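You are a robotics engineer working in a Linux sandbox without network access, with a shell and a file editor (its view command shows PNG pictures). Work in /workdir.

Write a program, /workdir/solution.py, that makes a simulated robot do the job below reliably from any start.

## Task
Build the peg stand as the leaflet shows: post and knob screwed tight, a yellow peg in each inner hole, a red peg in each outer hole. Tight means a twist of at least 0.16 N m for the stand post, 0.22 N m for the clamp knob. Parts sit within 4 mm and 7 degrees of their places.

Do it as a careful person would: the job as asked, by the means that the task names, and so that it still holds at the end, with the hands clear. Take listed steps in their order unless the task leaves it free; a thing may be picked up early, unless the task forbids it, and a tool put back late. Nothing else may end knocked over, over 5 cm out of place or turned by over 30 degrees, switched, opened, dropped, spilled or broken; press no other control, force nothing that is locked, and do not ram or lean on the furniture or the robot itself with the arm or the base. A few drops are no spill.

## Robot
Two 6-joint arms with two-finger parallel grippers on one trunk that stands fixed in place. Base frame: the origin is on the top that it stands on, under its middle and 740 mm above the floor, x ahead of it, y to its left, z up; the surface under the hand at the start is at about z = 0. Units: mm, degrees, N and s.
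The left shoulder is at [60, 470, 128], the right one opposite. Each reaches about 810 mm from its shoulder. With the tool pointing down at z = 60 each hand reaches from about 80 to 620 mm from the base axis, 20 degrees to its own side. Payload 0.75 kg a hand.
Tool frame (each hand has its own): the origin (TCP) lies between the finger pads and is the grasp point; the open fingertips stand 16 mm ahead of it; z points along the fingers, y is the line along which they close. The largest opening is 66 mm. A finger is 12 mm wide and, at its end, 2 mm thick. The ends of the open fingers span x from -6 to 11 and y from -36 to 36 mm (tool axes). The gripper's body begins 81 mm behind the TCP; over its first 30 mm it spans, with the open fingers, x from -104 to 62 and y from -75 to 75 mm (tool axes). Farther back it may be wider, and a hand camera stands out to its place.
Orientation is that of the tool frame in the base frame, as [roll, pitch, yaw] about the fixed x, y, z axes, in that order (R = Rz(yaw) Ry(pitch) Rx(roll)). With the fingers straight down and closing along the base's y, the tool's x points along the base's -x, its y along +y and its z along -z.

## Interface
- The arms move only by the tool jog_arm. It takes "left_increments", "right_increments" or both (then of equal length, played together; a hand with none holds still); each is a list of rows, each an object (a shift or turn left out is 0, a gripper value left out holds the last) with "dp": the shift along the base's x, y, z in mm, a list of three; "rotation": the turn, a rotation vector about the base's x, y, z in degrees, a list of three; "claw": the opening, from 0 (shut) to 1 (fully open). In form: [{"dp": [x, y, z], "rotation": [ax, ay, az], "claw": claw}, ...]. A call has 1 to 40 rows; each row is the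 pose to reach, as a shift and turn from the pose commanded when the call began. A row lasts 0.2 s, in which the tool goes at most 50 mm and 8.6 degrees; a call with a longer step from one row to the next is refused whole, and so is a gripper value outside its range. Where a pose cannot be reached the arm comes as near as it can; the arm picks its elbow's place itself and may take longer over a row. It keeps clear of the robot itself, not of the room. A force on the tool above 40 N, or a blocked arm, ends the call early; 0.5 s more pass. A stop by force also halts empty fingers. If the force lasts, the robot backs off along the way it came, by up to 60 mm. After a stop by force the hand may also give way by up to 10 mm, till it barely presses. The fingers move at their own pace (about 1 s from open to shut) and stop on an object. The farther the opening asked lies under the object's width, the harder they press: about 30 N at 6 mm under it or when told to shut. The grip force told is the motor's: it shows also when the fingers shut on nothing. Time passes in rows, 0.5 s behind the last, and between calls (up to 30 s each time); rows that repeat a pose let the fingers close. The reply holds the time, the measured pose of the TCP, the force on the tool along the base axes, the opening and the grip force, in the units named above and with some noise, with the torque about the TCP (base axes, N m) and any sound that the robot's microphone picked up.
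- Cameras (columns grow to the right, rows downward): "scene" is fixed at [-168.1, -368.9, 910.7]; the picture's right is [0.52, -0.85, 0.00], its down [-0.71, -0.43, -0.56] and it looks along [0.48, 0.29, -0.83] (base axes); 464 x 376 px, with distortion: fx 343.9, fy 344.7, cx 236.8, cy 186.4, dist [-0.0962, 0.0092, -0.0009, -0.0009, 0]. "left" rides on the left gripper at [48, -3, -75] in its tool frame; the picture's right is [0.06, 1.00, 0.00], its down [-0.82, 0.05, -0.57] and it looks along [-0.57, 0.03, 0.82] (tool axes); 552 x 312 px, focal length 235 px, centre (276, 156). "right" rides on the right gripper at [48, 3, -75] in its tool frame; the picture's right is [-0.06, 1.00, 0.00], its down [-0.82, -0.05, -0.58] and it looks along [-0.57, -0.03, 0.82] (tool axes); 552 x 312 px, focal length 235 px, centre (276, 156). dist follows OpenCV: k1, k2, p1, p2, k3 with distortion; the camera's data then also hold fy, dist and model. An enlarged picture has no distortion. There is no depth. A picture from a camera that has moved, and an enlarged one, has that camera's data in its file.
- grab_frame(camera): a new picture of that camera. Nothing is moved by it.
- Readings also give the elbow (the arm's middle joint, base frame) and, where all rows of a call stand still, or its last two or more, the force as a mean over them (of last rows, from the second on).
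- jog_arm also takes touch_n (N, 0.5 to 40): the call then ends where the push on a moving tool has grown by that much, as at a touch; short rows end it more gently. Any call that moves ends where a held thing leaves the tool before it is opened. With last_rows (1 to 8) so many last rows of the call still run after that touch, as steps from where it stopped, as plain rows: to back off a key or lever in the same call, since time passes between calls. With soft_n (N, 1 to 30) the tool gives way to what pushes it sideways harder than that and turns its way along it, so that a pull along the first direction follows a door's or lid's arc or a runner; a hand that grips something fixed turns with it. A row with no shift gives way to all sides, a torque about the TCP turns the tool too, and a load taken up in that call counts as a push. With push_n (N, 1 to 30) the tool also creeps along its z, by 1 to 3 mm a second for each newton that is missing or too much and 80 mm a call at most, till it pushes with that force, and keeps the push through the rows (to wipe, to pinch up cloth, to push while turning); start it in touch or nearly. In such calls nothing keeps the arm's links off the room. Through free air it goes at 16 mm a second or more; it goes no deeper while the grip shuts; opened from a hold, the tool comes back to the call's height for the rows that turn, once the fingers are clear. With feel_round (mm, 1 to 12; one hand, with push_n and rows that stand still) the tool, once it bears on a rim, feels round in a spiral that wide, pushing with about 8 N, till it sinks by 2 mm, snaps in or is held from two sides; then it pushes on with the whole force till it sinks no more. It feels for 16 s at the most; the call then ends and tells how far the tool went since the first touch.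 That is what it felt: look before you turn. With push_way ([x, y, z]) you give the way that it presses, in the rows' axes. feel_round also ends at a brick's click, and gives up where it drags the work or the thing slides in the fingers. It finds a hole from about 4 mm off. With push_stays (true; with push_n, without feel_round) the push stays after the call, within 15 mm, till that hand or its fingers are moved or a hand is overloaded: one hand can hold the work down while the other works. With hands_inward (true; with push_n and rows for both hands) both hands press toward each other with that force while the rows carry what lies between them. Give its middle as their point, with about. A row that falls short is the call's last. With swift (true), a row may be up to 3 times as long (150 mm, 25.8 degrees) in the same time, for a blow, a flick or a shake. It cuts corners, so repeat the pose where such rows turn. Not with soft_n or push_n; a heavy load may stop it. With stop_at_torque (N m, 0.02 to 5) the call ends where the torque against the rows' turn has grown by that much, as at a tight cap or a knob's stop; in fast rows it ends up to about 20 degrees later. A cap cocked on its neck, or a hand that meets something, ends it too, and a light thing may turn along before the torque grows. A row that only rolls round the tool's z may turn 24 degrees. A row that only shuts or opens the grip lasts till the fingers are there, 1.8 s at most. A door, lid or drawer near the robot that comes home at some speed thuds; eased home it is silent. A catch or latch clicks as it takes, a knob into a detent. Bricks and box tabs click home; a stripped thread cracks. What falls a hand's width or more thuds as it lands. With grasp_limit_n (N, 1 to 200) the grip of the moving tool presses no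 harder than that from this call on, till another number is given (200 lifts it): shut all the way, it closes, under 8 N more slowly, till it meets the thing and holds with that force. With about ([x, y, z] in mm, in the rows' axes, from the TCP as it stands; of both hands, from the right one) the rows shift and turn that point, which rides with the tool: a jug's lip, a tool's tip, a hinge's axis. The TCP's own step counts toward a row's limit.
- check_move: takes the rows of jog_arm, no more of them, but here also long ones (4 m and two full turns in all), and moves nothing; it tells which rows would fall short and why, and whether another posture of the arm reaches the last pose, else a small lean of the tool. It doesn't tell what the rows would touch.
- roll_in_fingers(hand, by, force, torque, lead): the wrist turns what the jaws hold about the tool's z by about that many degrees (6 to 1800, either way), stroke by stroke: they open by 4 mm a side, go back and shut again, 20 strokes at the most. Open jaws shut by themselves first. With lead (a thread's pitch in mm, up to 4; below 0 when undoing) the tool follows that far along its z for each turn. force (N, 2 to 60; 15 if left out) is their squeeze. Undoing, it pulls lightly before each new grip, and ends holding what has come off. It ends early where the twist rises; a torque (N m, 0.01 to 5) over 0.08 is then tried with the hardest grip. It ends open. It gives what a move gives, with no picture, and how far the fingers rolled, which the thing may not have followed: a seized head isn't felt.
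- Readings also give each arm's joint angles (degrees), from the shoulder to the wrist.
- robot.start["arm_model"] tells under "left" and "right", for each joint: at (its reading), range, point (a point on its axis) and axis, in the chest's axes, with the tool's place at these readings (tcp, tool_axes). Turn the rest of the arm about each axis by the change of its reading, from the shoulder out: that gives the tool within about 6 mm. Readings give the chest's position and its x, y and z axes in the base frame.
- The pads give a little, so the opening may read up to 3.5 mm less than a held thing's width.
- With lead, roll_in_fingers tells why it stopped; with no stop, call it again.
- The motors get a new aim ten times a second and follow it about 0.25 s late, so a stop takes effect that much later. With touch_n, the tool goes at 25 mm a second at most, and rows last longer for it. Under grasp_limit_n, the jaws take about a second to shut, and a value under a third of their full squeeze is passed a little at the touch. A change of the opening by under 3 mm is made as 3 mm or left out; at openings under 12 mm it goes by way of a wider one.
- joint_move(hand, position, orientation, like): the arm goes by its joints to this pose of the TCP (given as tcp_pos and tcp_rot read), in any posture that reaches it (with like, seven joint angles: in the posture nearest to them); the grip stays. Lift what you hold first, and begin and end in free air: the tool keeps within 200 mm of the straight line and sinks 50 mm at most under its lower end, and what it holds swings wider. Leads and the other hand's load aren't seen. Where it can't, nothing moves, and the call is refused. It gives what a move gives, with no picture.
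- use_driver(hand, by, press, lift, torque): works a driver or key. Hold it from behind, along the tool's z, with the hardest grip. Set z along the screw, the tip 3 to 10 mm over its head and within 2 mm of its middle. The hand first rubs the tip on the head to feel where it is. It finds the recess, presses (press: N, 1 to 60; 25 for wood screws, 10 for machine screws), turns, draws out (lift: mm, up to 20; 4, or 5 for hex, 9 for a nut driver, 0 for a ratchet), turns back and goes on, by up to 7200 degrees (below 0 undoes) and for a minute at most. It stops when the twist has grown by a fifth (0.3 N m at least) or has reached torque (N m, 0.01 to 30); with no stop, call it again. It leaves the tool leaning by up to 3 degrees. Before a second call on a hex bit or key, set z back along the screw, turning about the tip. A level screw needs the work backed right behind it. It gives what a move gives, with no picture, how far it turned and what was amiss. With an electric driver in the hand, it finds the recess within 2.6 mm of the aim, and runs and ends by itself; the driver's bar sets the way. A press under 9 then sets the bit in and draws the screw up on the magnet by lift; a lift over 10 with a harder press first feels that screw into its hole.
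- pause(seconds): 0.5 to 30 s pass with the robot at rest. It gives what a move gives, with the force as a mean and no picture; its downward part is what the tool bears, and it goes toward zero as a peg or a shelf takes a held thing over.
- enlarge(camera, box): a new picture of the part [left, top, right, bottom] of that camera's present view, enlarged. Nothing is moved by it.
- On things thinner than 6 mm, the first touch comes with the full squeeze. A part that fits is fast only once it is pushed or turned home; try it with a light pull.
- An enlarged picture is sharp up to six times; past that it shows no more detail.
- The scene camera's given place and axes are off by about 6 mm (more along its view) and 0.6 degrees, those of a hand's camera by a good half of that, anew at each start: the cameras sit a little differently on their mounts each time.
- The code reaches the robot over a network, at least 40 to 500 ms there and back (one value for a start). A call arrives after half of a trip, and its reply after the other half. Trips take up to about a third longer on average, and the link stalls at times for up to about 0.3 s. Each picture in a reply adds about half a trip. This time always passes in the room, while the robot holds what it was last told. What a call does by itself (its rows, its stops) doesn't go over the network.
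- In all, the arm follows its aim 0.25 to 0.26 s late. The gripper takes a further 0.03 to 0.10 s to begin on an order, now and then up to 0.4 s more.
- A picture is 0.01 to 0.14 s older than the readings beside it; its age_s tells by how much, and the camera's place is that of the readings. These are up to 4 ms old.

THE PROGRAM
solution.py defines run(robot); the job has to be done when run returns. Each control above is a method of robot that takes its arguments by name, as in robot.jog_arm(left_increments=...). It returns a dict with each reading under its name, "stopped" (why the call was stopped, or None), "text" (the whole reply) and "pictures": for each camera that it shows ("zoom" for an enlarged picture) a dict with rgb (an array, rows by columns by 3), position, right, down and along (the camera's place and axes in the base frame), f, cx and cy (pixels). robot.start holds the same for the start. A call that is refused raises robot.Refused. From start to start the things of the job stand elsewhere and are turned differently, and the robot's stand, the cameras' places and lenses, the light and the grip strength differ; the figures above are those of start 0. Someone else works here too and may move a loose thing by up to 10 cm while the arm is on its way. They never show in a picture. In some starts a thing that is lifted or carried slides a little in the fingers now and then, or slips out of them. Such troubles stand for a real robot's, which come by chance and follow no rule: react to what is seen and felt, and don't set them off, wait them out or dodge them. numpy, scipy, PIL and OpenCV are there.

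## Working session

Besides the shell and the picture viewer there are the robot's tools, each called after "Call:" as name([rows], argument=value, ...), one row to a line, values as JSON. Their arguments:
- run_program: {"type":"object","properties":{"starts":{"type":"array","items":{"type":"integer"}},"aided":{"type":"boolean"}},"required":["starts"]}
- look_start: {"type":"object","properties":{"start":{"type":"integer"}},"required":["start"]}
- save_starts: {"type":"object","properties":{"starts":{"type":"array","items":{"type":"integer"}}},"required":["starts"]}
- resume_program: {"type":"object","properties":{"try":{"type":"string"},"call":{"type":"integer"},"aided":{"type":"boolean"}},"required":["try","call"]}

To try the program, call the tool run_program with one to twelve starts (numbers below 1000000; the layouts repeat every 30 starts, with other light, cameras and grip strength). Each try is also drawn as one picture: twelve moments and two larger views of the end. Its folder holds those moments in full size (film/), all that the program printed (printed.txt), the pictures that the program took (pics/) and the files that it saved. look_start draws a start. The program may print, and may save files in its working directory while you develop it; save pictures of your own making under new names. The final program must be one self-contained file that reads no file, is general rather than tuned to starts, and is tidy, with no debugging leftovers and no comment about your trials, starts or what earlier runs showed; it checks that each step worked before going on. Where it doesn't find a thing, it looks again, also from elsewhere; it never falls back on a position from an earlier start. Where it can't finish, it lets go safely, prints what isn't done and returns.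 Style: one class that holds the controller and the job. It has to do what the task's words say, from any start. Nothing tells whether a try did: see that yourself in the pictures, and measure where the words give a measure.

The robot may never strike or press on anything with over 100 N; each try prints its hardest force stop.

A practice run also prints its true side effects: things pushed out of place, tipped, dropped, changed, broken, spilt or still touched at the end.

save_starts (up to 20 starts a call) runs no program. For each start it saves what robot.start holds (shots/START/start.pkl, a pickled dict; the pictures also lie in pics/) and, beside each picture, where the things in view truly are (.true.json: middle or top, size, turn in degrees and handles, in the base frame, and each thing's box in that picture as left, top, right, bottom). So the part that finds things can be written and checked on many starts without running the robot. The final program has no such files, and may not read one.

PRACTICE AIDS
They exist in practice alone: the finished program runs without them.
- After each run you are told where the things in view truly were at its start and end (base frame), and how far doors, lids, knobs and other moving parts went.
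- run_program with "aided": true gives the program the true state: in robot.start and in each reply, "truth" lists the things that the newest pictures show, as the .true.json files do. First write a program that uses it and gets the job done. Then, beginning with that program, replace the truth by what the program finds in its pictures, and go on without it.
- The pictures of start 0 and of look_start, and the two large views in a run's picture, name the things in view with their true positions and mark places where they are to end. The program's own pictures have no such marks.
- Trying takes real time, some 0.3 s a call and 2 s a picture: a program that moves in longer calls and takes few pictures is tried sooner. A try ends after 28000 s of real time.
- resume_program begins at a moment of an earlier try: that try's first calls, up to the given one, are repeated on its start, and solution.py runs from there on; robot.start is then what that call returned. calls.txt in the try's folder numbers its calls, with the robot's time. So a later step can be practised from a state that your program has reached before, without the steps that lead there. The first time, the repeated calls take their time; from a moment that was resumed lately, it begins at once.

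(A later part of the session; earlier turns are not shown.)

```bash
cd /workdir; cat src/a_geo.py src/b_shape.py
```

```text
import functools
import itertools
import math
from types import SimpleNamespace as Record

import cv2
import numpy as np
from numpy.linalg import inv as inverse
from scipy import ndimage
from scipy.optimize import linprog
from scipy.spatial import ConvexHull, cKDTree
from scipy.spatial.transform import Rotation

X, Y, Z = EYE = np.eye(3)
DEG = math.pi / 180


# ---------------------------------------------------------------- rigid motions (mm, radians)

def unit(v):
    v = np.asarray(v, float)
    return v / (np.linalg.norm(v, axis=-1, keepdims=True) + 1e-12)


def norm(v):
    return float(np.linalg.norm(v))


def turn(vector):
    return cv2.Rodrigues(np.asarray(vector, float))[0]


def turn_vector(R):
    return Rotation.from_matrix(R[:3, :3]).as_rotvec()


def hinge(axis, angle):
    """Turns about one axis, for any array of angles."""
    K, angle = cross_matrix(axis), np.asarray(angle, float)[..., None, None]
    return EYE + np.sin(angle) * K + (1 - np.cos(angle)) * (K @ K)


def pose(p=(0, 0, 0), R=EYE):
    T = np.zeros((np.shape(p)[:-1] or R.shape[:-2]) + (4, 4))
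    T[..., :3, :3], T[..., :3, 3], T[..., 3, 3] = R, p, 1
    return T


def spin(axis, angle, through=(0, 0, 0)):
    R = hinge(axis, angle)
    return pose(through - R @ through, R)


def carry(T, points):
    return np.asarray(points, float) @ T[:3, :3].T + T[:3, 3]


def shifted(T, by):
    return pose(T[..., :3, 3] + by, T[..., :3, :3])


def nudge(delta):
    return pose(delta[:3], turn(delta[3:]))


def cross_matrix(v):
    return np.array([[0, -v[2], v[1]], [v[2], 0, -v[0]], [-v[1], v[0], 0]])


def adjoint(T):
    A = np.zeros((6, 6))
    A[:3, :3] = A[3:, 3:] = T[:3, :3]
    A[:3, 3:] = cross_matrix(T[:3, 3]) @ T[:3, :3]
    return A


def angle_between(a, b):
    return math.acos(np.clip(unit(a) @ unit(b), -1, 1))


def shortest_turn(a, b):
    axis = np.cross(a, b)
    if norm(axis) < 1e-9:
        axis = np.cross(a, X if abs(unit(a)[0]) < 0.9 else Y)
    return turn(unit(axis) * angle_between(a, b))


def bearing(v):
    return math.atan2(v[1], v[0])


def wrap(angle, period=2 * math.pi):
    return (angle + period / 2) % period - period / 2


def spread(mm, degrees):
    """Standard deviations of a pose: three shifts, then three turns."""
    return np.r_[np.broadcast_to(mm, 3), np.broadcast_to(degrees, 3) * DEG].astype(float)


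def between(A, B, share):
    return pose(A[:3, 3] + share * (B[:3, 3] - A[:3, 3]), turn(share * turn_vector(B @ inverse(A))) @ A[:3, :3])


def gap_between(A, B):
    """How far two poses are apart: distance and angle."""
    return norm(B[:3, 3] - A[:3, 3]), norm(turn_vector(B @ inverse(A)))


def cheapest(cost, most):
    """The indices of the lowest finite costs, in order."""
    order = np.argsort(cost, axis=None)[:most]
    return zip(*np.unravel_index(order[np.isfinite(cost.flat[order])], cost.shape))


def pointing(azimuth, tilt=0.0, roll=0.0):
    """A tool's axes: fingers down, then swung up by tilt toward the azimuth, and rolled about themselves."""
    return hinge(Z, azimuth) @ hinge(Y, math.pi - tilt) @ hinge(Z, roll)


# ---------------------------------------------------------------- solid models

def block(x0, x1, y0, y1, z0, z1):
    return np.array(list(itertools.product((x0, x1), (y0, y1), (z0, z1))), float)


def ring(radius, z, count, centre=(0, 0)):
    a = np.arange(count) * 2 * math.pi / count
    return np.c_[centre[0] + radius * np.cos(a), centre[1] + radius * np.sin(a), np.full(count, float(z))]


def faces(corners):
    """The planes n.p + d <= 0 that bound the convex hull of these points."""
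    planes = ConvexHull(corners).equations
    return planes[np.unique(planes.round(4), axis=0, return_index=True)[1]]


def stack_faces(solids):
    planes = [faces(s) for s in solids]
    most = max(map(len, planes))
    return np.array([np.vstack([p, np.repeat(p[:1], most - len(p), 0)]) for p in planes], np.float32)


def clearance(planes, points):
    """How far each point lies outside the nearest solid (a lower bound; negative inside)."""
    points = np.asarray(points, np.float32)
    return (planes[..., :3] @ points.T + planes[..., 3:]).max(1).min(0)


def ray_entry(planes, eye, points, shrink=0.0):
    """Where the rays from eye (0) through points (1) first enter a solid; inf where they miss."""
    slope = planes[..., :3] @ np.asarray(points - eye, np.float32).T
    slope[slope == 0] = 1e-9
    t = -(planes[..., :3] @ np.asarray(eye, np.float32) + planes[..., 3] + np.float32(shrink))[..., None] / slope
    enter = np.where(slope < 0, t, -np.inf).max(1)
    leave = np.where(slope > 0, t, np.inf).min(1)
    return np.where((enter < leave) & (leave > 0), enter, np.inf).min(0)


def block_edges(blocks, pockets):
    """Points and directions along the real creases of a union of blocks less pockets."""
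    solid = stack_faces(blocks)
    hollow = stack_faces(pockets) if pockets else None
    points, ways = [], []
    for corners in blocks + pockets:
        for i, j in itertools.combinations(range(8), 2):
            if i ^ j not in (1, 2, 4):
                continue
            a, b = corners[i], corners[j]
            count = max(2, int(norm(b - a)))
            p = a + np.outer((np.arange(count) + 0.5) / count, b - a)
            u, v = (unit(corners[i ^ bit] - a) for bit in (1, 2, 4) if bit != i ^ j)
            filled = 0
            for su, sv in itertools.product((-0.05, 0.05), repeat=2):
                probe = p + su * u + sv * v
                inside = clearance(solid, probe) < 0
                filled = filled + (inside if hollow is None else inside & (clearance(hollow, probe) > 0))
            points.append(p[filled % 2 == 1])
            ways.append(np.tile(unit(b - a), (len(points[-1]), 1)))
    return points, ways


def skin(solids, step):
    """Points all over the surfaces of convex solids, about a step apart."""
    points = []
    for corners in solids:
        for triangle in corners[ConvexHull(corners).simplices]:
            count = 1 + int(np.linalg.norm(triangle - np.roll(triangle, 1, 0), axis=1).max() / (0.7 * step))
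            weights = np.array([(i, j, count - i - j) for i in range(count + 1) for j in range(count + 1 - i)])
            points.append(weights @ triangle / count)
    points = np.vstack([*solids, *points])
    return points[np.unique((points / step).round(), axis=0, return_index=True)[1]]


def body(solids):
    """A thing made of convex solids."""
    corners = np.vstack(solids)
    return Record(solids=solids, planes=stack_faces(solids), corners=corners,
                  middle=(corners.min(0) + corners.max(0)) / 2, radius=norm(np.ptp(corners, axis=0)) / 2)


def shape(tint, profile=(), blocks=(), pockets=(), circles=(), slack=0.12):
    """A body with edges, made of blocks, a turned profile of (radius, z) about its z axis, and marked circles."""
    blocks, pockets = list(blocks), list(pockets)
    drums = [(a, b) for a, b in zip(profile, profile[1:]) if b[1] > a[1]]
    points, ways = block_edges(blocks, pockets) if blocks else ([], [])
    for radius, z, *centre in [*profile, *circles]:
        centre = np.array(centre or (0, 0))
        points.append(ring(radius, z, max(12, int(6.3 * radius)), centre))
        ways.append(unit(np.cross(Z, points[-1] - [*centre, z])))
    model = body(blocks + [np.vstack([ring(*a, 20), ring(*b, 20)]) for a, b in drums])
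    model.tint, model.drums, model.points, model.ways = np.float32(tint), drums, np.vstack(points), np.vstack(ways)
    model.slack = slack
    return model


GREEN, WHITE, RED, YELLOW = (-1, 1, 0), (0.2, 0.3, 0.5), (1, -1, 0), (0.5, 0.5, -1)
WOOD, BLACK = (1, 0, -0.7), (-0.33,) * 3
QUARTERS = [spin(Z, k * math.pi / 2) for k in range(4)]
PEG_PROFILE = [(5, 0), (7, 5), (7, 42.4), (8.25, 42.4), (8.25, 48.3), (12.5, 61.6), (12.5, 72.2), (9.2, 76)]
SHAPES = {
    "foot": shape(GREEN, [(85, 0), (85, 12), (24, 12), (12, 26), (3.6, 26), (3.6, 40)],
                  circles=[(85, 21.7), (81, 21.7)]),
    "post": shape(WHITE, [(11, 0), (11, 192), (16, 198), (16, 200), (3, 200), (3, 245), (2.2, 246)]),
    "hub": shape(GREEN, [(10.4, 21.6), (10.4, 34)], circles=[(4.4, 34), (4.4, 0)],
                 blocks=[carry(Q, block(-29, 29, -8.5, 8.5, 0, 22)) for Q in QUARTERS[:2]],
                 pockets=[carry(Q, block(11.8, 25.4, -5.4, 5.4, 4, 22)) for Q in QUARTERS]),
    "knob": shape(GREEN, [(24.2, 0.2), (24.2, 4.1), (15.9, 4.1), (15.9, 19.6)], circles=[(4.2, 19.6), (4.2, 0.2)]),
    "arm": shape(WHITE, circles=[(8.9, z, x, 0) for z in (-0.3, -11.6) for x in (63, 115)],
                 blocks=[block(33, 133, -13.5, 13.5, -11.6, -0.3), block(0, 33, -7.4, 7.4, -11.6, -0.3),
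                         block(0, 12.9, -5.1, 5.1, -29.6, -11.6)]),
    "red": shape(RED, PEG_PROFILE),
    "yellow": shape(YELLOW, PEG_PROFILE),
}
for _model in SHAPES.values():
    _model.skin = np.vstack([skin(_model.solids, max(5.0, _model.radius / 16)), _model.points[::5]])

PALM = [block(-36, 36, -75, 75, -135, -81), block(-104, -36, -28, 28, -135, -81), block(30, 62, -16, 16, -112, -66),
        block(-36, 36, -36, 36, -235, -135)]
FOREARM_BODY, UPPER_ARM_BODY = body([block(-36, 36, -36, 36, -20, 300)]), body([block(-40, 50, -40, 40, -40, 330)])
FOREARM_BODY.skin = skin(FOREARM_BODY.solids, 15.0)
TRUNK = body([np.vstack([ring(45, 0, 12), ring(45, 500, 12, (-60, 0))]),
              *(np.vstack([ring(95, 0, 12, (60, y)), ring(70, 170, 12, (60, y))]) for y in (-470, 470))])
MAT_TOP, CELL, ELBOW_RADIUS = 8.0, 30.0, 55.0

# The workplace in the frame of the mat: what is fixed on the mat, what stands round it, and the walls.
MAT_SIZE, TABLE_SIZE = np.array([170.5, 380.5]), np.array([410.0, 680.0])
MAT = shape((-1, 0.3, 0.3), blocks=[block(*np.outer(MAT_SIZE, (-1, 1)).flat, 0, MAT_TOP - 0.5)], slack=1.5)
RAILS = [shape(WOOD, blocks=[block(-150, 69.5, y - 5, y + 5, MAT_TOP, 29.5)], slack=1.0) for y in (202, 278.5)]
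RACKS = [shape(WOOD, blocks=[block(x - 15, x + 15, -354, -172, MAT_TOP, 54)], slack=1.0) for x in (-57.7, -122.5)]
CHOCK = body([block(55, 65, -170, -160, MAT_TOP, 24)])
LEAFLET = body([np.array([(x, y, z) for x, z in ((185, 0), (245, 285), (400, 285), (400, 0)) for y in (-10, 420)], float)])
CLOTH = body([block(-140, 90, 440, 650, 0, 120)])


def taper(opening, side, sections):
    """A piece of one finger in the tool's frame, from its cross sections {z: (x range, y range past the opening)}."""
    return np.array([[sections[z][0][i], side * (opening / 2 + sections[z][1][j]), z]
                     for i in (0, 1) for j in (0, 1) for z in sections])


@functools.lru_cache(maxsize=None)
def gripper(opening):
    """The models of a hand at this opening: the edges of its fingertips, its fingers, and all of it."""
    tip, middle, root = ((-3.0, 7.0), (-0.1, 1.55)), ((-24, 19), (5.8, 28.5)), ((-28, 26), (3, 40))
    fingers = [taper(opening, side, {-44: middle, 16: tip}) for side in (1, -1)]
    tips = shape(BLACK, blocks=fingers)
    shown = tips.points[:, 2] > -25
    tips.points, tips.ways = tips.points[shown], tips.ways[shown]
    fingers += [taper(opening, side, {-81: root, -42: (middle[0], root[1])}) for side in (1, -1)]
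    return Record(tips=tips, fingers=body(fingers), body=body(fingers + PALM))


@functools.lru_cache(maxsize=None)
def gripper_skin(opening):
    return skin(gripper(opening).body.solids, 10.0)


def cloud(points):
    """Points sorted into cells, so that the far ones can be passed over."""
    cells = np.floor(points / CELL).astype(int)
    _, first, cell = np.unique(cells @ [1, 1000, 1000000], return_index=True, return_inverse=True)
    return Record(points=points, cell=cell, centres=(cells[first] + 0.5) * CELL)


def gap_to(planes, T, obstacles, limit):
    """The clearance, up to a limit, between solids at T and a cloud."""
    back = inverse(T)
    near = clearance(planes, carry(back, obstacles.centres)) < limit + 0.87 * CELL
    if not near.any():
        return limit
    return min(limit, float(clearance(planes, carry(back, obstacles.points[near[obstacles.cell]])).min()))
```

```bash
cd /workdir; cat src/c_vision.py src/d_kin.py
```

```text
# ---------------------------------------------------------------- pictures and edges

def make_view(picture):
    R = np.c_[picture["right"], picture["down"], picture["along"]].astype(float)
    u, _, vt = np.linalg.svd(R)
    rgb = cv2.GaussianBlur(np.asarray(picture["rgb"], np.float32), (0, 0), 0.8)
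    return Record(rgb=rgb, f=float(picture["f"]), centre=np.array([picture["cx"], picture["cy"]]) - 0.5,
                  size=np.array(rgb.shape[1::-1]), told=pose(picture["position"], u @ vt))


def project(view, points):
    """Pixels of points given in the camera's frame."""
    return points[..., :2] / np.maximum(points[..., 2:], 1e-3) * view.f + view.centre


def sight_lines(view, pixels):
    pixels = np.asarray(pixels, float)
    return np.concatenate([(pixels - view.centre) / view.f, np.ones(pixels.shape[:-1] + (1,))], -1)


def sample(image, pixels):
    flat = np.asarray(pixels, np.float32).reshape(len(pixels), -1, 2)
    values = cv2.remap(image, flat, None, cv2.INTER_LINEAR, borderMode=cv2.BORDER_REPLICATE)
    return values.reshape(pixels.shape[:-1] + image.shape[2:])


def contour_lines(model, eye):
    """Points and directions along the lines where the turned surfaces curve out of sight."""
    points, ways = [], []
    off_axis = math.hypot(eye[0], eye[1])
    for (r0, z0), (r1, z1) in model.drums:
        radius = r0 + (r1 - r0) * (eye[2] - z0) / (z1 - z0)
        if abs(radius) >= off_axis:
            continue
        for side in (-1, 1):
            a = bearing(eye) + side * math.acos(radius / off_axis)
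            p0, p1 = (np.array([r * math.cos(a), r * math.sin(a), z]) for r, z in ((r0, z0), (r1, z1)))
            count = max(1, int(norm(p1 - p0)))
            points.append(p0 + np.outer((np.arange(count) + 0.5) / count, p1 - p0))
            ways.append(np.tile(unit(p1 - p0), (count, 1)))
    return points, ways


def visible_edges(view, model, T, screens=(), most=260):
    """The edge points of a model at T (in the camera's frame) that no (planes, pose) of screens hides."""
    eye = inverse(T)[:3, 3]
    points, ways = contour_lines(model, eye)
    points, ways = np.vstack([model.points, *points]), np.vstack([model.ways, *ways])
    seen = carry(T, points)
    pixels = project(view, seen)
    along = project(view, seen + 0.1 * ways @ T[:3, :3].T) - pixels
    stretch = np.linalg.norm(along, axis=1) * 10
    keep = (seen[:, 2] > 15) & (pixels > 3).all(1) & (pixels < view.size - 4).all(1)
    keep &= stretch > 0.15 * view.f / np.maximum(seen[:, 2], 1)
    length = np.cumsum(np.where(keep, stretch, 0))
    keep &= np.diff(length // max(2.5, length[-1] / (2 * most)), prepend=0) > 0
    index = np.flatnonzero(keep)
    if len(index):
        index = index[ray_entry(model.planes, eye, points[index], 0.25) > 1]
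    normals = unit(along[index][:, ::-1] * [1, -1])
    whole = len(index)
    for planes, S in screens:
        if len(index):
            to_screen = inverse(S)
            free = ray_entry(planes, to_screen[:3, 3], carry(to_screen, seen[index]), -0.6) > 1 - 2.0 / seen[index, 2]
            index, normals = index[free], normals[free]
    if len(index) < 6:
        return None
    scale = view.f / seen[index, 2]
    aside = normals * np.maximum(1.5, 0.6 * scale)[:, None]
    covered = [np.isfinite(ray_entry(model.planes, eye, carry(inverse(T), sight_lines(view, pixels[index] + s * aside))))
               for s in (-1, 1)]
    normals[covered[1] & ~covered[0]] *= -1
    return Record(points=points[index], pixels=pixels[index], normals=normals, outer=covered[0] != covered[1],
                  scale=scale, share=len(index) / whole, tint=model.tint, slack=model.slack)


def edge_strength(edges, step, level):
    """How much a colour step across each edge point looks like the part's edge (0 to 1)."""
    change = step / (level + 25)
    grey = change.mean(-1, keepdims=True)
    size = np.sqrt(grey[..., 0] ** 2 + 2 * ((change - grey) ** 2).sum(-1))
    shape_ = (-1,) + (1,) * (size.ndim - 1)
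    wrong_way = edges.outer.reshape(shape_) & (change @ edges.tint > 0.15 * size)
    return size, size ** 2 / (size ** 2 + 0.05 ** 2) * np.where(wrong_way, 0.25, 1.0)


def trace_edges(view, edges, reach, slide=(0, 0)):
    """Looks across each edge point for up to three colour steps within reach (pixels)."""
    offsets = np.arange(-reach - 3, reach + 4)
    tangents = edges.normals[:, ::-1] * [1, -1]
    base = edges.pixels + slide
    grid = (base[:, None, None] + offsets[:, None, None] * edges.normals[:, None, None]
            + np.array([-1.5, 0, 1.5])[:, None] * tangents[:, None, None])
    line = sample(view.rgb, grid).mean(2)
    step = line[:, 2:] - line[:, :-2]
    size, strength = edge_strength(edges, step, ndimage.uniform_filter1d(line, 7, axis=1)[:, 1:-1])
    raw = np.linalg.norm(step, axis=-1)
    left, mid, right = raw[:, :-2], raw[:, 1:-1], raw[:, 2:]
    place = offsets[2:-2] + np.clip(0.5 * (left - right) / np.minimum(left - 2 * mid + right, -1e-6), -0.6, 0.6)
    strength = np.where((mid >= left) & (mid > right), strength[:, 1:-1], 0)
    best = np.argsort(-strength * (1 + size[:, 1:-1]) / (1 + (place / reach) ** 2), axis=1)[:, :3]
    edges.found = (base * edges.normals).sum(1)[:, None] + np.take_along_axis(place, best, 1)
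    edges.weight = np.take_along_axis(strength, best, 1)


def best_slide(view, edge_sets, covariance):
    """The shift in the picture, within its likely range, at which the edges fit best."""
    reach = np.clip(3 * np.sqrt(np.diag(covariance)), 3, 70)
    stride = max(1.0, reach.max() / 20)
    shifts = np.stack(np.meshgrid(*(np.arange(-r, r + 0.1, stride) for r in reach)), -1).reshape(-1, 2)
    soft = cv2.GaussianBlur(view.rgb, (0, 0), 0.6 * stride + 0.4)
    score, count = 0, 0
    for edges in edge_sets:
        every = slice(None, None, 1 + len(edges.pixels) * len(edge_sets) // 160)
        few = Record(outer=edges.outer[every], tint=edges.tint)
        grid = edges.pixels[every, None] + shifts
        aside = edges.normals[every, None] * (0.7 * stride + 0.8)
        beyond, within = sample(soft, grid + aside), sample(soft, grid - aside)
        size = edge_strength(few, beyond - within, (beyond + within) / 2)
        gain = size[1] * size[0] / (size[0] + 0.12) * np.where(few.outer, 1.0, 0.6)[:, None]
        score, count = score + gain.sum(0), count + len(gain)
    distance = np.einsum("ni,ij,nj->n", shifts, np.linalg.inv(covariance + np.eye(2)), shifts)
    return shifts[np.argmax(score / count * np.exp(-distance / 60))]


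def edge_equations(view, edges, T, blur):
    """Normal equations for a small motion of the part in the camera's frame, and the share of edges that fit."""
    seen = carry(T, edges.points)
    miss = edges.found - (project(view, seen) * edges.normals).sum(1)[:, None]
    width = np.hypot(blur, 0.2 * edges.scale)
    odds = edges.weight * np.exp(-0.5 * (miss / width[:, None]) ** 2)
    trust = odds.sum(1) / (odds.sum(1) + 0.12)
    miss = (odds * miss).sum(1) / (odds.sum(1) + 1e-9)
    push = np.c_[edges.normals, -(edges.normals * seen[:, :2]).sum(1) / seen[:, 2]] * (view.f / seen[:, 2:])
    rows = np.c_[push, np.cross(seen, push)]
    weight = trust * min(0.5, 16 / len(miss)) / ((0.5 * blur) ** 2 + (edges.slack * edges.scale) ** 2)
    edges.trust, edges.miss = trust, miss
    return (rows.T * weight) @ rows, rows.T @ (weight * miss), float(trust.mean())


# ---------------------------------------------------------------- the arms

HANDS = ("left", "right")
SHOULDER = {"left": np.array([60.0, 470.0, 128.0]), "right": np.array([60.0, -470.0, 128.0])}
MIRROR = {"left": np.array([-1, 1, 1, -1, 1, -1]), "right": np.ones(6)}
UPPER_ARM, FOREARM, HAND_LENGTH = np.array([59.55, 0.0, 300.0]), 300.0, 199.7
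LINKS = np.array([0 * Z, UPPER_ARM, FOREARM * Z, 0 * Z, 0 * Z, HAND_LENGTH * Z])
JOINT_AXES = np.array([Z, Y, Y, Z, Y, Z])
JOINT_CROSS = np.array([cross_matrix(axis) for axis in JOINT_AXES])
BORNE = np.array([0.8, 0.75, 0.9]) * (np.arange(6)[:, None] <= [1, 2, 5])  # kg of upper arm, forearm and hand on each joint
HAND_WEIGHT_AT = np.array([-8.0, 0.0, -115.0, 1.0])
JOINT_RANGE = np.array([[-172, 172], [-101, 68], [20, 175], [-172, 172], [-103, 124], [-172, 172]]) * DEG
FRICTION = np.array([0.36, 0.55, 0.45, 0.18, 0.12, 0.36]) * DEG  # how far a moving joint trails its command
GIVE = np.array([0.6, 0.15, 0.14, 0.9, 0.55, 0]) * DEG  # how far a joint gives for each N m
# What the readings don't know: joint offsets, flex for each N m, the base's pose, and a rest that changes on the way.
ARM_ERRORS = np.r_[np.array([2, 1.5, 2, 4, 3, 2, 0.08, 0.2, 0.4, 0.4]) * DEG, spread((6, 4, 2), (0.3, 0.5, 0.3)),
                   spread(0.7, 0.12)]
LEVERS = np.array([450, 450, 350, 170, 200, 90])  # about how far (mm) the hand sweeps for a radian of each joint
TRAVEL_ROOM = 22.0
ATTITUDES = pointing(*np.mgrid[0:360:15, 10:120:12, 0:360:30].reshape(3, -1) * DEG)
CLEAR_SIGHT = unit([-0.33, 0, 1])  # the line from a hand's camera (tool axes) that is farthest from the fingers


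def other_hand(hand):
    return HANDS[1 - HANDS.index(hand)]


def chain(hand, q):
    """For joint angles q (or arrays of them): the tool's pose, a point on each joint's axis, and the axes."""
    sin, cos = np.sin(q)[..., None, None], np.cos(q)[..., None, None]
    turns = EYE + sin * JOINT_CROSS + (1 - cos) * (JOINT_CROSS @ JOINT_CROSS)
    R, p = EYE, SHOULDER[hand]
    points, axes = np.empty((2, *q.shape, 3))
    for i in range(6):
        points[..., i, :], axes[..., i, :] = p, R @ JOINT_AXES[i]
        R = R @ turns[..., i, :, :]
        p = p + R @ LINKS[i]
    return pose(p, R), points, axes


def link_poses(hand, q):
    """The poses of the upper arm and the forearm, with z along them."""
    _, points, axes = chain(hand, q)
    ways = unit(points[2:4] - points[1:3])
    return [pose(p, np.c_[cross_matrix(axes[1]) @ way, axes[1], way]) for p, way in zip(points[1:3], ways)]


def postures(hand, T):
    """The joint angles (elbow up; both ways of the wrist) that give the tool these poses; nan if too far."""
    x, y, z = np.moveaxis(T[..., :3, 3] - HAND_LENGTH * T[..., :3, 2] - SHOULDER[hand], -1, 0)
    upper, kink, waist = norm(UPPER_ARM), math.atan2(UPPER_ARM[0], UPPER_ARM[2]), np.arctan2(y, x)
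    bend = (x ** 2 + y ** 2 + z ** 2 - upper ** 2 - FOREARM ** 2) / (2 * upper * FOREARM)
    bend = np.arccos(np.where(np.abs(bend) < 1, bend, np.nan))
    lean = np.arctan2(np.hypot(x, y), z) - np.arctan2(FOREARM * np.sin(bend), upper + FOREARM * np.cos(bend))
    R = hinge(Y, -lean - bend) @ hinge(Z, -waist) @ T[..., :3, :3]
    return np.stack([np.stack([waist, lean - kink, bend + kink, np.arctan2(s * R[..., 1, 2], s * R[..., 0, 2]),
                               s * np.arccos(R[..., 2, 2].clip(-1, 1)), np.arctan2(s * R[..., 2, 1], -s * R[..., 2, 0])], -1)
                     for s in (1, -1)], -2)


def gravity_moments(tool, points, axes):
    """The moment (N m) of the arm's own weight about each joint."""
    centres = np.concatenate([(points[..., 1:3, :] + points[..., 2:4, :]) / 2, (tool @ HAND_WEIGHT_AT)[..., None, :3]], -2)
    levers = BORNE @ centres - BORNE.sum(1)[:, None] * points
    return (axes[..., 1] * levers[..., 0] - axes[..., 0] * levers[..., 1]) * 9.81e-3


def joint_command(hand, q, lag):
    """The pose to command so that the joints come to rest at q, each trailing by lag."""
    return chain(hand, q + lag - GIVE * gravity_moments(*chain(hand, q)))[0]


def strain(hand, q, force):
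    """By how much the joints' commands must lead for the tool to press with this force."""
    tool, points, axes = chain(hand, q)
    return GIVE * (np.cross(axes, tool[:3, 3] - points) @ force) / 1000


def sharpen(hand, q, told):
    """Joint readings made finer with the reading of the tool's pose."""
    tool, points, axes = chain(hand, q)
    per_mm = 0.3 * DEG
    rows = np.vstack([np.cross(axes, tool[:3, 3] - points).T * per_mm, axes.T, np.eye(6)])
    miss = np.r_[(told[:3, 3] - tool[:3, 3]) * per_mm, turn_vector(told @ inverse(tool)), np.zeros(6)]
    return q + np.linalg.lstsq(rows, miss, rcond=None)[0]


def joint_effects(hand, q):
    return np.c_[np.eye(6), np.diag(gravity_moments(*chain(hand, q)))[:, 1:5]]


def true_tool(arm, errors, q=None):
    """The tool's true pose at the readings q, and the twists by which the arm's errors move it."""
    effects = arm.effects if q is None else joint_effects(arm.hand, q)
    tool, points, axes = chain(arm.hand, (arm.q if q is None else q) + effects @ errors[:10])
    shoulder = pose(SHOULDER[arm.hand])
    T = shoulder @ nudge(errors[10:16]) @ inverse(shoulder) @ tool @ arm.residue
    T = pose(T[:3, 3] + errors[16:19], turn(errors[19:]) @ T[:3, :3])
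    return T, np.c_[np.vstack([np.cross(points, axes).T, axes.T]) @ effects, adjoint(shoulder), adjoint(pose(T[:3, 3]))]


def reach(arm, T):
    """The readings, for both ways of the wrist, at which the tool is truly at these poses; nan if out of range."""
    shoulder = pose(SHOULDER[arm.hand])
    T = pose(T[..., :3, 3] - arm.errors[16:19], turn(-arm.errors[19:]) @ T[..., :3, :3])
    q = postures(arm.hand, shoulder @ inverse(shoulder @ nudge(arm.errors[10:16])) @ T @ inverse(arm.residue))
    q = wrap(q - arm.errors[:6] - gravity_moments(*chain(arm.hand, q)) * np.r_[0, arm.errors[6:10], 0])
    return np.where((joint_margins(q) > 2 * DEG).all(-1, keepdims=True), q, np.nan)


def joint_margins(q):
    return np.minimum(q - JOINT_RANGE[:, 0], JOINT_RANGE[:, 1] - q)


def awkwardness(q):
    """A cost for postures near the joints' ends, with a stretched wrist or a twisted forearm; inf for nan."""
    tight = np.concatenate([16 * DEG - joint_margins(q), 28 * DEG - np.abs(q[..., 4:5])], -1).clip(0)
    return np.nan_to_num(((tight / (10 * DEG)) ** 2).sum(-1) + 0.15 * q[..., 3] ** 2, nan=np.inf)


def nearest(arm, T, start):
    """The readings nearest to start at which the tool is at T, or None."""
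    return min((q for q in reach(arm, T) if np.isfinite(q).all()), key=lambda q: norm(q - start), default=None)


def edge_toward(arm, T, start):
    """Readings close to start at which the tool is as nearly at T as can be, and by how much (mm) it misses."""
    q, weights = start, np.r_[np.ones(3), np.full(3, 100.0)]
    for _ in range(5):
        tool, twists = true_tool(arm, arm.errors, q)
        rows = weights[:, None] * (adjoint(pose(-tool[:3, 3])) @ twists[:, :6])
        miss = weights * np.r_[T[:3, 3] - tool[:3, 3], turn_vector(T @ inverse(tool))]
        step = np.linalg.solve(rows.T @ rows + 4 * np.eye(6), rows.T @ miss + 4 * (start - q))
        q = np.clip(q + step.clip(-0.3, 0.3), *(JOINT_RANGE + [-2 * DEG, 2 * DEG]).T)
        if np.abs(step).max() < 1e-4:
            break
    return q, norm(miss)
```

```bash
cd /workdir; cat src/e_world.py src/f_find.py
```

```text
# ---------------------------------------------------------------- the estimate of where everything is
# A tree of frames (hands, cameras, parts) with one covariance over all their errors.

def reserve(world, sd):
    at = slice(len(world.cov), len(world.cov) + len(sd))
    world.cov = np.pad(world.cov, (0, len(sd)))
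    world.cov[at, at] = np.diag(np.square(sd))
    return at


def put(world, name, parent, T, sd, model=None):
    """Starts the estimate of a frame afresh at T in its parent's frame; sd is in its own axes."""
    node = world.nodes.get(name)
    if node is None:
        node = world.nodes[name] = Record(at=reserve(world, sd), model=model, hand=None)
    node.parent, node.T = parent, T
    world.cov[node.at], world.cov[:, node.at] = 0, 0
    world.cov[node.at, node.at] = np.diag(np.square(sd))
    return node


def locate(world, name, delta=None, known=None):
    """A frame's pose with the errors delta, and how a change of these moves it (as a twist in the base frame)."""
    size = len(world.cov)
    if name is None:
        return np.eye(4), np.zeros((6, size))
    if known is not None and name in known:
        return known[name]
    node = world.nodes[name]
    own = np.zeros(node.at.stop - node.at.start) if delta is None else delta[node.at]
    if node.hand:
        G = np.zeros((6, size))
        T, G[:, node.at] = true_tool(node, node.errors + own)
    else:
        above, G = locate(world, node.parent, delta, known)
        T, G = above @ node.T @ nudge(own), G.copy()
        G[:, node.at] += adjoint(T)
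    if known is not None:
        known[name] = T, G
    return T, G


def where(world, name, within=None):
    T = locate(world, name)[0]
    return T if within is None else inverse(locate(world, within)[0]) @ T


def fade(world, arm, travel):
    """Forgets that part of an arm's error which changes as its joints travel."""
    at, kept = slice(arm.at.stop - 6, arm.at.stop), math.exp(-travel / (50 * DEG))
    arm.errors[-6:] *= kept
    world.cov[at] *= kept
    world.cov[:, at] *= kept
    world.cov[at, at] += np.diag(ARM_ERRORS[-6:] ** 2) * (1 - kept ** 2)


def loosen(world, name, sd, frame=None):
    """Admits that a frame may have moved by sd: in the given frame, else about its middle in the base's axes."""
    node, T = world.nodes[name], where(world, name)
    A = adjoint(inverse(T) @ (pose(carry(T, node.model.middle)) if frame is None else frame))
    world.cov[node.at, node.at] += (A * np.square(sd)) @ A.T


def hand_over(world, name, parent):
    """Lets a frame ride on another parent from now on, keeping what is known of it."""
    node = world.nodes[name]
    (T, G), (above, G_above) = locate(world, name), locate(world, parent)
    change = np.eye(len(world.cov))
    change[node.at] = adjoint(inverse(T)) @ (G - G_above)
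    world.cov = change @ world.cov @ change.T
    node.parent, node.T = parent, inverse(above) @ T


def doubt(world, name, within, point=(0, 0, 0)):
    """The covariance of a frame's point and turn against another frame, in the base's axes."""
    T, G = locate(world, name)
    J = adjoint(pose(-carry(T, point))) @ (G - locate(world, within)[1])
    return J @ world.cov @ J.T


def absorb(world, delta, cov):
    world.cov = (cov + cov.T) / 2
    for node in world.nodes.values():
        if node.hand:
            node.errors = node.errors + delta[node.at]
        else:
            node.T = node.T @ nudge(delta[node.at])


def correct(world, rows, misses, sd):
    """One linear measurement: rows @ errors = misses, within sd."""
    gain = world.cov @ rows.T @ np.linalg.inv(rows @ world.cov @ rows.T + np.diag(np.square(sd)))
    absorb(world, gain @ misses, world.cov - gain @ rows @ world.cov)


def relative(world, sight, delta, known):
    """A sighted part's pose in the camera's frame, and how the errors move it there."""
    (C, G_camera), (T, G) = (locate(world, n, delta, known) for n in (sight.view.camera, sight.name))
    return inverse(C) @ T, adjoint(inverse(C)) @ (G - G_camera)


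def find_edges(world, sight, delta, known):
    T, J = relative(world, sight, delta, known)
    to_camera = inverse(known[sight.view.camera][0])
    middle, near = carry(T, sight.model.middle), []
    for owner, model, place in sight.view.screens:
        if owner != sight.name or model is not sight.model:
            S = to_camera @ locate(world, owner, delta, known)[0] @ place
            centre = carry(S, model.middle)
            foot = middle * np.clip(centre @ middle / (middle @ middle), 0, 1)
            if norm(centre - foot) < model.radius + sight.model.radius * norm(foot) / norm(middle):
                near.append((model.planes, S))
    sight.edges = visible_edges(sight.view, sight.model, T, near)
    return T, J


def pixel_rows(view, seen):
    """How the pixel of a point moves with a twist in the camera's frame."""
    push = np.c_[np.eye(2), -seen[:2] / seen[2]] * view.f / seen[2]
    return np.c_[push, push @ cross_matrix(-seen)]


def pixel_doubt(sight, T, J, cov):
    rows = pixel_rows(sight.view, carry(T, sight.edges.points.mean(0))) @ J
    return rows, rows @ cov @ rows.T


def sighting(view, name, model):
    return Record(view=view, name=name, model=model, quality=0.0, edges=None)


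def rough_fit(world, sights):
    """Slides each part into its place in the picture, the least doubtful first."""
    delta, cov, waiting = np.zeros(len(world.cov)), world.cov, []
    known = {}
    for sight in sights:
        T, J = find_edges(world, sight, delta, known)
        if sight.edges is not None:
            sight.doubt = math.sqrt(np.trace(pixel_doubt(sight, T, J, cov)[1]))
            waiting.append((sight.doubt / (np.ptp(sight.edges.pixels, axis=0).min() + 5) / sight.edges.share, sight))
    waiting = [sight for _, sight in sorted(waiting, key=lambda pair: pair[0])]
    for sight in waiting:
        if sight.doubt < 2.5:
            continue
        T, J = find_edges(world, sight, delta, {})
        if sight.edges is None:
            continue
        rows, flat = pixel_doubt(sight, T, J, cov)
        if np.trace(flat) > 2.5 ** 2:
            normals = sight.edges.normals
            noise = 2.0 ** 2 * np.linalg.inv(normals.T @ normals / len(normals) + 1e-3 * np.eye(2))
            gain = cov @ rows.T @ np.linalg.inv(flat + noise)
            delta, cov = delta + gain @ best_slide(sight.view, [sight.edges], flat), cov - gain @ rows @ cov
    return delta, waiting


def fit(world, sights, least=0.55):
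    """Fits the parts' edges in the pictures. Gives the errors, their covariance and how surprising they are."""
    delta, sights = rough_fit(world, sights)
    size = len(world.cov)
    information, pull = np.zeros((size, size)), np.zeros(size)
    for reach, blurs, floor in ((9, (4.5, 3.2, 2.3), 0), (6, (2.2, 1.7, 1.3), 0), (4, (1.2, 1.0), 0.8 * least),
                                (3, (0.9, 0.9), least)):
        known = {}
        for sight in sights:
            find_edges(world, sight, delta, known)
            sight.quality = 0.0
        sights = [s for s in sights if s.edges is not None]
        for sight in sights:
            trace_edges(sight.view, sight.edges, reach)
        for blur in blurs:
            information, pull, known = np.zeros((size, size)), np.zeros(size), {}
            for sight in sights:
                T, J = relative(world, sight, delta, known)
                H, g, sight.quality = edge_equations(sight.view, sight.edges, T, blur)
                if sight.quality >= floor:
                    information += J.T @ H @ J
                    pull += J.T @ g
            pull = np.linalg.solve(np.eye(size) + information @ world.cov, pull + information @ delta)
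            delta = world.cov @ pull
    return delta, np.linalg.solve(np.eye(size) + world.cov @ information, world.cov), float(delta @ pull)


# ---------------------------------------------------------------- finding things in pictures

def grid_on(view, frame, half, step):
    """The pixels of a grid of points in the x-y plane of a frame that is given in the camera's."""
    x, y = np.meshgrid(*(np.arange(-h, h + 0.1, step) for h in half), indexing="ij")
    return project(view, carry(frame, np.stack([x, y, 0 * x], -1)))


def fill_outline(image, points, value=1.0):
    cv2.fillConvexPoly(image, cv2.convexHull((points * 8).round().astype(np.int32)), value, cv2.LINE_8, 3)


def local_contrast(image, valid, radius):
    """An image less its mean round each point, taken over the valid points only."""
    blur = functools.partial(cv2.GaussianBlur, ksize=(0, 0), sigmaX=radius)
    return (image - blur(image * valid) / (blur(valid) + 1e-4)) * valid


def find_mat(view, C, guess, reach, turns):
    """The pose, near the guess, at which the mat's outline and fittings best match the greenness of a picture."""
    green = np.log((view.rgb[..., 1] + 20) / (view.rgb[..., 0] + 20))
    step, half, best = 5.0, MAT_SIZE + 40, (-np.inf, guess)
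    for yaw in turns:
        M = guess @ spin(Z, yaw)
        pixels = grid_on(view, inverse(C) @ shifted(M, MAT_TOP * Z), half + reach, step)
        valid = ((pixels > 0) & (pixels < view.size - 1)).all(-1) * (sample(view.rgb, pixels).max(-1) > 45).astype(np.float32)
        seen = local_contrast(sample(green, pixels), valid, 5).clip(-0.1, 0.1)
        eye = carry(inverse(M), C[:3, 3])
        expected = np.zeros((2 * half / step).astype(int) + 1, np.float32)
        for model in (MAT, *RAILS, *RACKS):
            cast = eye + (model.corners - eye) * (MAT_TOP - eye[2]) / (model.corners[:, 2:] - eye[2])
            fill_outline(expected, (cast[:, 1::-1] + half[::-1]) / step, 1.0 if model is MAT else -0.5)
        score = cv2.matchTemplate(seen, local_contrast(expected, np.ones_like(expected), 5), cv2.TM_CCORR)
        cell = np.unravel_index(score.argmax(), score.shape)
        if score[cell] > best[0]:
            best = score[cell], M @ pose([*(np.array(cell) * step - reach), 0])
    return best[1]


STEP, FIELD = 3.0, np.array([390.0, 600.0])  # the grid on which parts are sought, in the mat's frame
COLOURS = ("white", "green", "red", "yellow")
COLOUR = {"foot": "green", "post": "white", "hub": "green", "knob": "green", "red": "red", "yellow": "yellow", "arm": "white"}
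LYING, OVER = hinge(Y, 90 * DEG), hinge(X, 180 * DEG)
# The ways in which each part can rest: its axes, the height at which its outline is, and its period in degrees.
RESTS = {"foot": [(EYE, 24, 1)], "post": [(LYING, 21, 360), (EYE, 207, 1)],
         "hub": [(EYE, 24, 90), (OVER, 34, 90), (LYING @ hinge(Z, 45 * DEG), 34, 360)],
         "knob": [(EYE, 16, 1), (OVER, 26, 1), (hinge(Y, 115 * DEG), 26, 360)],
         "arm": [(hinge(X, k * DEG), 28, 360) for k in (0, 45, 90, 180, -90, -45)],
         **{colour: [(EYE, 76, 1), (hinge(Y, 85 * DEG), 17, 360)] for colour in ("red", "yellow")}}


def colour_maps(view):
    """How strongly (0 to 1) each pixel has each of the parts' colours, and which pixels show the table's top."""
    free = np.ones(view.rgb.shape[:2], np.float32)
    for model, place in [(LEAFLET, pose()), *(screen[1:] for screen in view.robot)]:
        for solid in model.solids:
            seen = carry(inverse(view.pose) @ place, solid)
            if (seen[:, 2] > 20).sum() > 2:
                fill_outline(free, project(view, np.maximum(seen, [-np.inf, -np.inf, 5])), 0.0)
    free = cv2.erode(free, np.ones((7, 7)), borderValue=0)
    logs = np.log(view.rgb + 12)
    on_mat = grid_on(view, inverse(view.pose) @ pose(MAT_TOP * Z), MAT_SIZE, 10.0)
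    on_mat = sample(logs, on_mat)[sample(free, on_mat) > 0.9]
    plain = np.median(on_mat, 0) if len(on_mat) > 100 else np.median(logs[free > 0], 0) - [0.6, 0.35, 0.25]
    r, g, b = np.moveaxis(logs - plain, -1, 0)
    maps = (b + 0.4) / 1.4, (g - np.maximum(r, b) - 0.06) / 0.2, (r - g - 0.75) / 0.35, (g + r / 2 - b - 0.6) / 0.7
    view.colours, view.free = dict(zip(COLOURS, np.float32(maps).clip(0, 1))), free


def mosaic(views, colour, level, known):
    """A colour's contrast as seen from above on a level, with the known parts left out."""
    total, weight = 0, 1e-4
    x, y = np.meshgrid(*(np.arange(-h, h + 0.1, STEP, np.float32) for h in FIELD), indexing="ij")
    for view in views:
        pixels = grid_on(view, inverse(view.pose) @ pose(level * Z), FIELD, STEP)
        ex, ey, ez = view.pose[:3, 3] - level * Z
        free = view.free.copy()
        for model, T in known:
            for solid in model.solids:
                fill_outline(free, project(view, carry(inverse(view.pose) @ T, solid)), 0.0)
        share = sample(cv2.erode(free, np.ones((5, 5))), pixels) * (ez ** 2 / (ez ** 2 + (x - ex) ** 2 + (y - ey) ** 2)) ** 3
        total, weight = total + share * sample(view.colours[colour], pixels), weight + share
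    valid = np.float32(weight > 2e-3)
    return local_contrast(np.float32(total / weight), valid, 25) * (1.6 if colour == "white" else 1.0)


@functools.lru_cache(maxsize=None)
def templates(kind, rest):
    """For one way of lying: the part's turns, and for each what its outline from above adds and takes."""
    R, _, period = RESTS[kind][rest]
    wide = body([solid for solid in SHAPES[kind].solids if np.ptp(solid, axis=0)[:2].max() > 8])
    size, found = 2 * int(np.linalg.norm((wide.corners - wide.middle) @ R[:2].T, axis=1).max() / STEP) + 9, []
    for yaw in np.arange(0, period, min(15, 450 / wide.radius)) * DEG:
        T = pose(R=hinge(Z, yaw) @ R) @ pose(-wide.middle)
        inside = np.zeros((size, size), np.float32)
        for solid in wide.solids:
            fill_outline(inside, carry(T, solid)[:, 1::-1] / STEP + size // 2)
        inside = cv2.erode(inside, np.ones((2, 2)))
        band = cv2.dilate(inside, np.ones((7, 7))) - cv2.dilate(inside, np.ones((3, 3)))
        found.append((T, inside / inside.sum() - band / band.sum()))
    return found


def height_under(points, supports):
    """The height of the highest of the supports, or else of the table, under each point."""
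    eye, heights = np.r_[points.mean(0)[:2], 2e4], np.zeros(len(points))
    for model, T in supports:
        share = ray_entry(model.planes, carry(inverse(T), eye), carry(inverse(T), points * [1, 1, 0]))
        heights = np.maximum(heights, eye[2] * (1 - share))
    return heights


def lay_down(model, T, known):
    """The pose in which a part comes to rest when it is let down from T."""
    middle, points = carry(T, model.middle), carry(T, model.skin)
    supports = [(m, pose()) for m in (MAT, *RAILS)] + [other for other in known if 0 < height_under(middle[None], [other]) < 60]
    slopes = np.c_[np.ones(len(points)), points[:, :2] - middle[:2]]
    rise, dx, dy = linprog([1, 0, 0], -slopes, points[:, 2] - height_under(points, supports),
                           bounds=[(None, None), *[(-0.25, 0.25)] * 2]).x
    return pose(middle + rise * Z, turn([dy, -dx, 0])) @ pose(-middle) @ T


def test_pose(views, kind, T, sd, known):
    """Fits a part to the pictures from a guess of its pose, and marks the fit from 0 to 1."""
    model, world, sights = SHAPES[kind], Record(nodes={}, cov=np.zeros((0, 0))), []
    part = put(world, "part", None, T, np.zeros(6), model)
    loosen(world, "part", sd)
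    for i, stored in enumerate(views):
        view = Record(**{**vars(stored), "camera": i, "screens": stored.robot + [(None, *other) for other in known]})
        put(world, i, None, view.pose, spread(1.0, 0.05))
        sight = sighting(view, "part", model)
        find_edges(world, sight, None, {})
        if sight.edges is not None and sight.edges.share > 0.25:
            sights.append(sight)
    sights = sorted(sights, key=lambda s: -len(s.edges.points) * s.edges.share)[:5]
    delta, cov, surprise = fit(world, sights, least=0.3)
    absorb(world, delta, cov)
    fitting, count, coloured, outer = 0.0, 15, 0, 8
    for edges, view in [(s.edges, s.view) for s in sights if s.edges is not None]:
        aside = edges.normals * (1.5 + 1.5 * edges.scale[:, None])
        inside, outside = (sample(view.colours[COLOUR[kind]], (edges.pixels + s * aside)[:, None]) for s in (-1, 1))
        fitting, count = fitting + edges.trust.sum(), count + len(edges.trust)
        coloured, outer = coloured + ((inside - outside)[edges.outer] > 0.08).sum(), outer + edges.outer.sum()
    return Record(mark=min(fitting / count - surprise / 1000, coloured / outer + 0.1), T=part.T, cov=world.cov[part.at, part.at])


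def find_part(views, kind, known, least):
    """The best fit (in the mat's frame) of one more part of a kind beside the known ones, or None."""
    model, guesses = SHAPES[kind], []
    alike = [other for other in known if (other[0].tint == model.tint).all()]
    known = known + [(m, pose()) for m in (*RAILS, *RACKS, LEAFLET)]
    maps = {level: mosaic(views, COLOUR[kind], level, alike) for _, level, _ in RESTS[kind]}
    for rest, (_, level, _) in enumerate(RESTS[kind]):
        for T, template in templates(kind, rest):
            score = cv2.filter2D(maps[level], -1, template, borderType=cv2.BORDER_CONSTANT)
            for _ in range(3):
                cell = np.unravel_index(score.argmax(), score.shape)
                place = np.r_[np.array(cell) * STEP - FIELD, 0]
                guesses.append(Record(score=score[cell], rest=rest, T=shifted(T, place), place=place, upright=level > 50))
                cv2.circle(score, (int(cell[1]), int(cell[0])), 8, -1.0, -1)
    guesses = sorted((g for g in guesses if g.score > 0.12), key=lambda g: -g.score)
    for _ in range(6):
        if not guesses:
            break
        first, tried, fits = guesses[0], [], []
        for g in [g for g in guesses if norm(g.place - first.place) < 25 and g.score > 0.9 * first.score - 0.12]:
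            if all(g.rest != other.rest or gap_between(g.T, other.T)[1] > 100 * DEG for other in tried):
                tried.append(g)
                T = shifted(g.T, (MAT_TOP - carry(g.T, model.corners)[:, 2].min()) * Z) if g.upright else lay_down(model, g.T, known)
                fits.append(test_pose(views, kind, T, spread((5, 5, 1), 0.7) if g.upright else spread((4, 4, 5), (5, 5, 4)), known))
        best = max(fits, key=lambda found: found.mark)
        if best.mark > least:
            return best
        guesses = [g for g in guesses if norm(g.place - first.place) >= 25]
    return None
```

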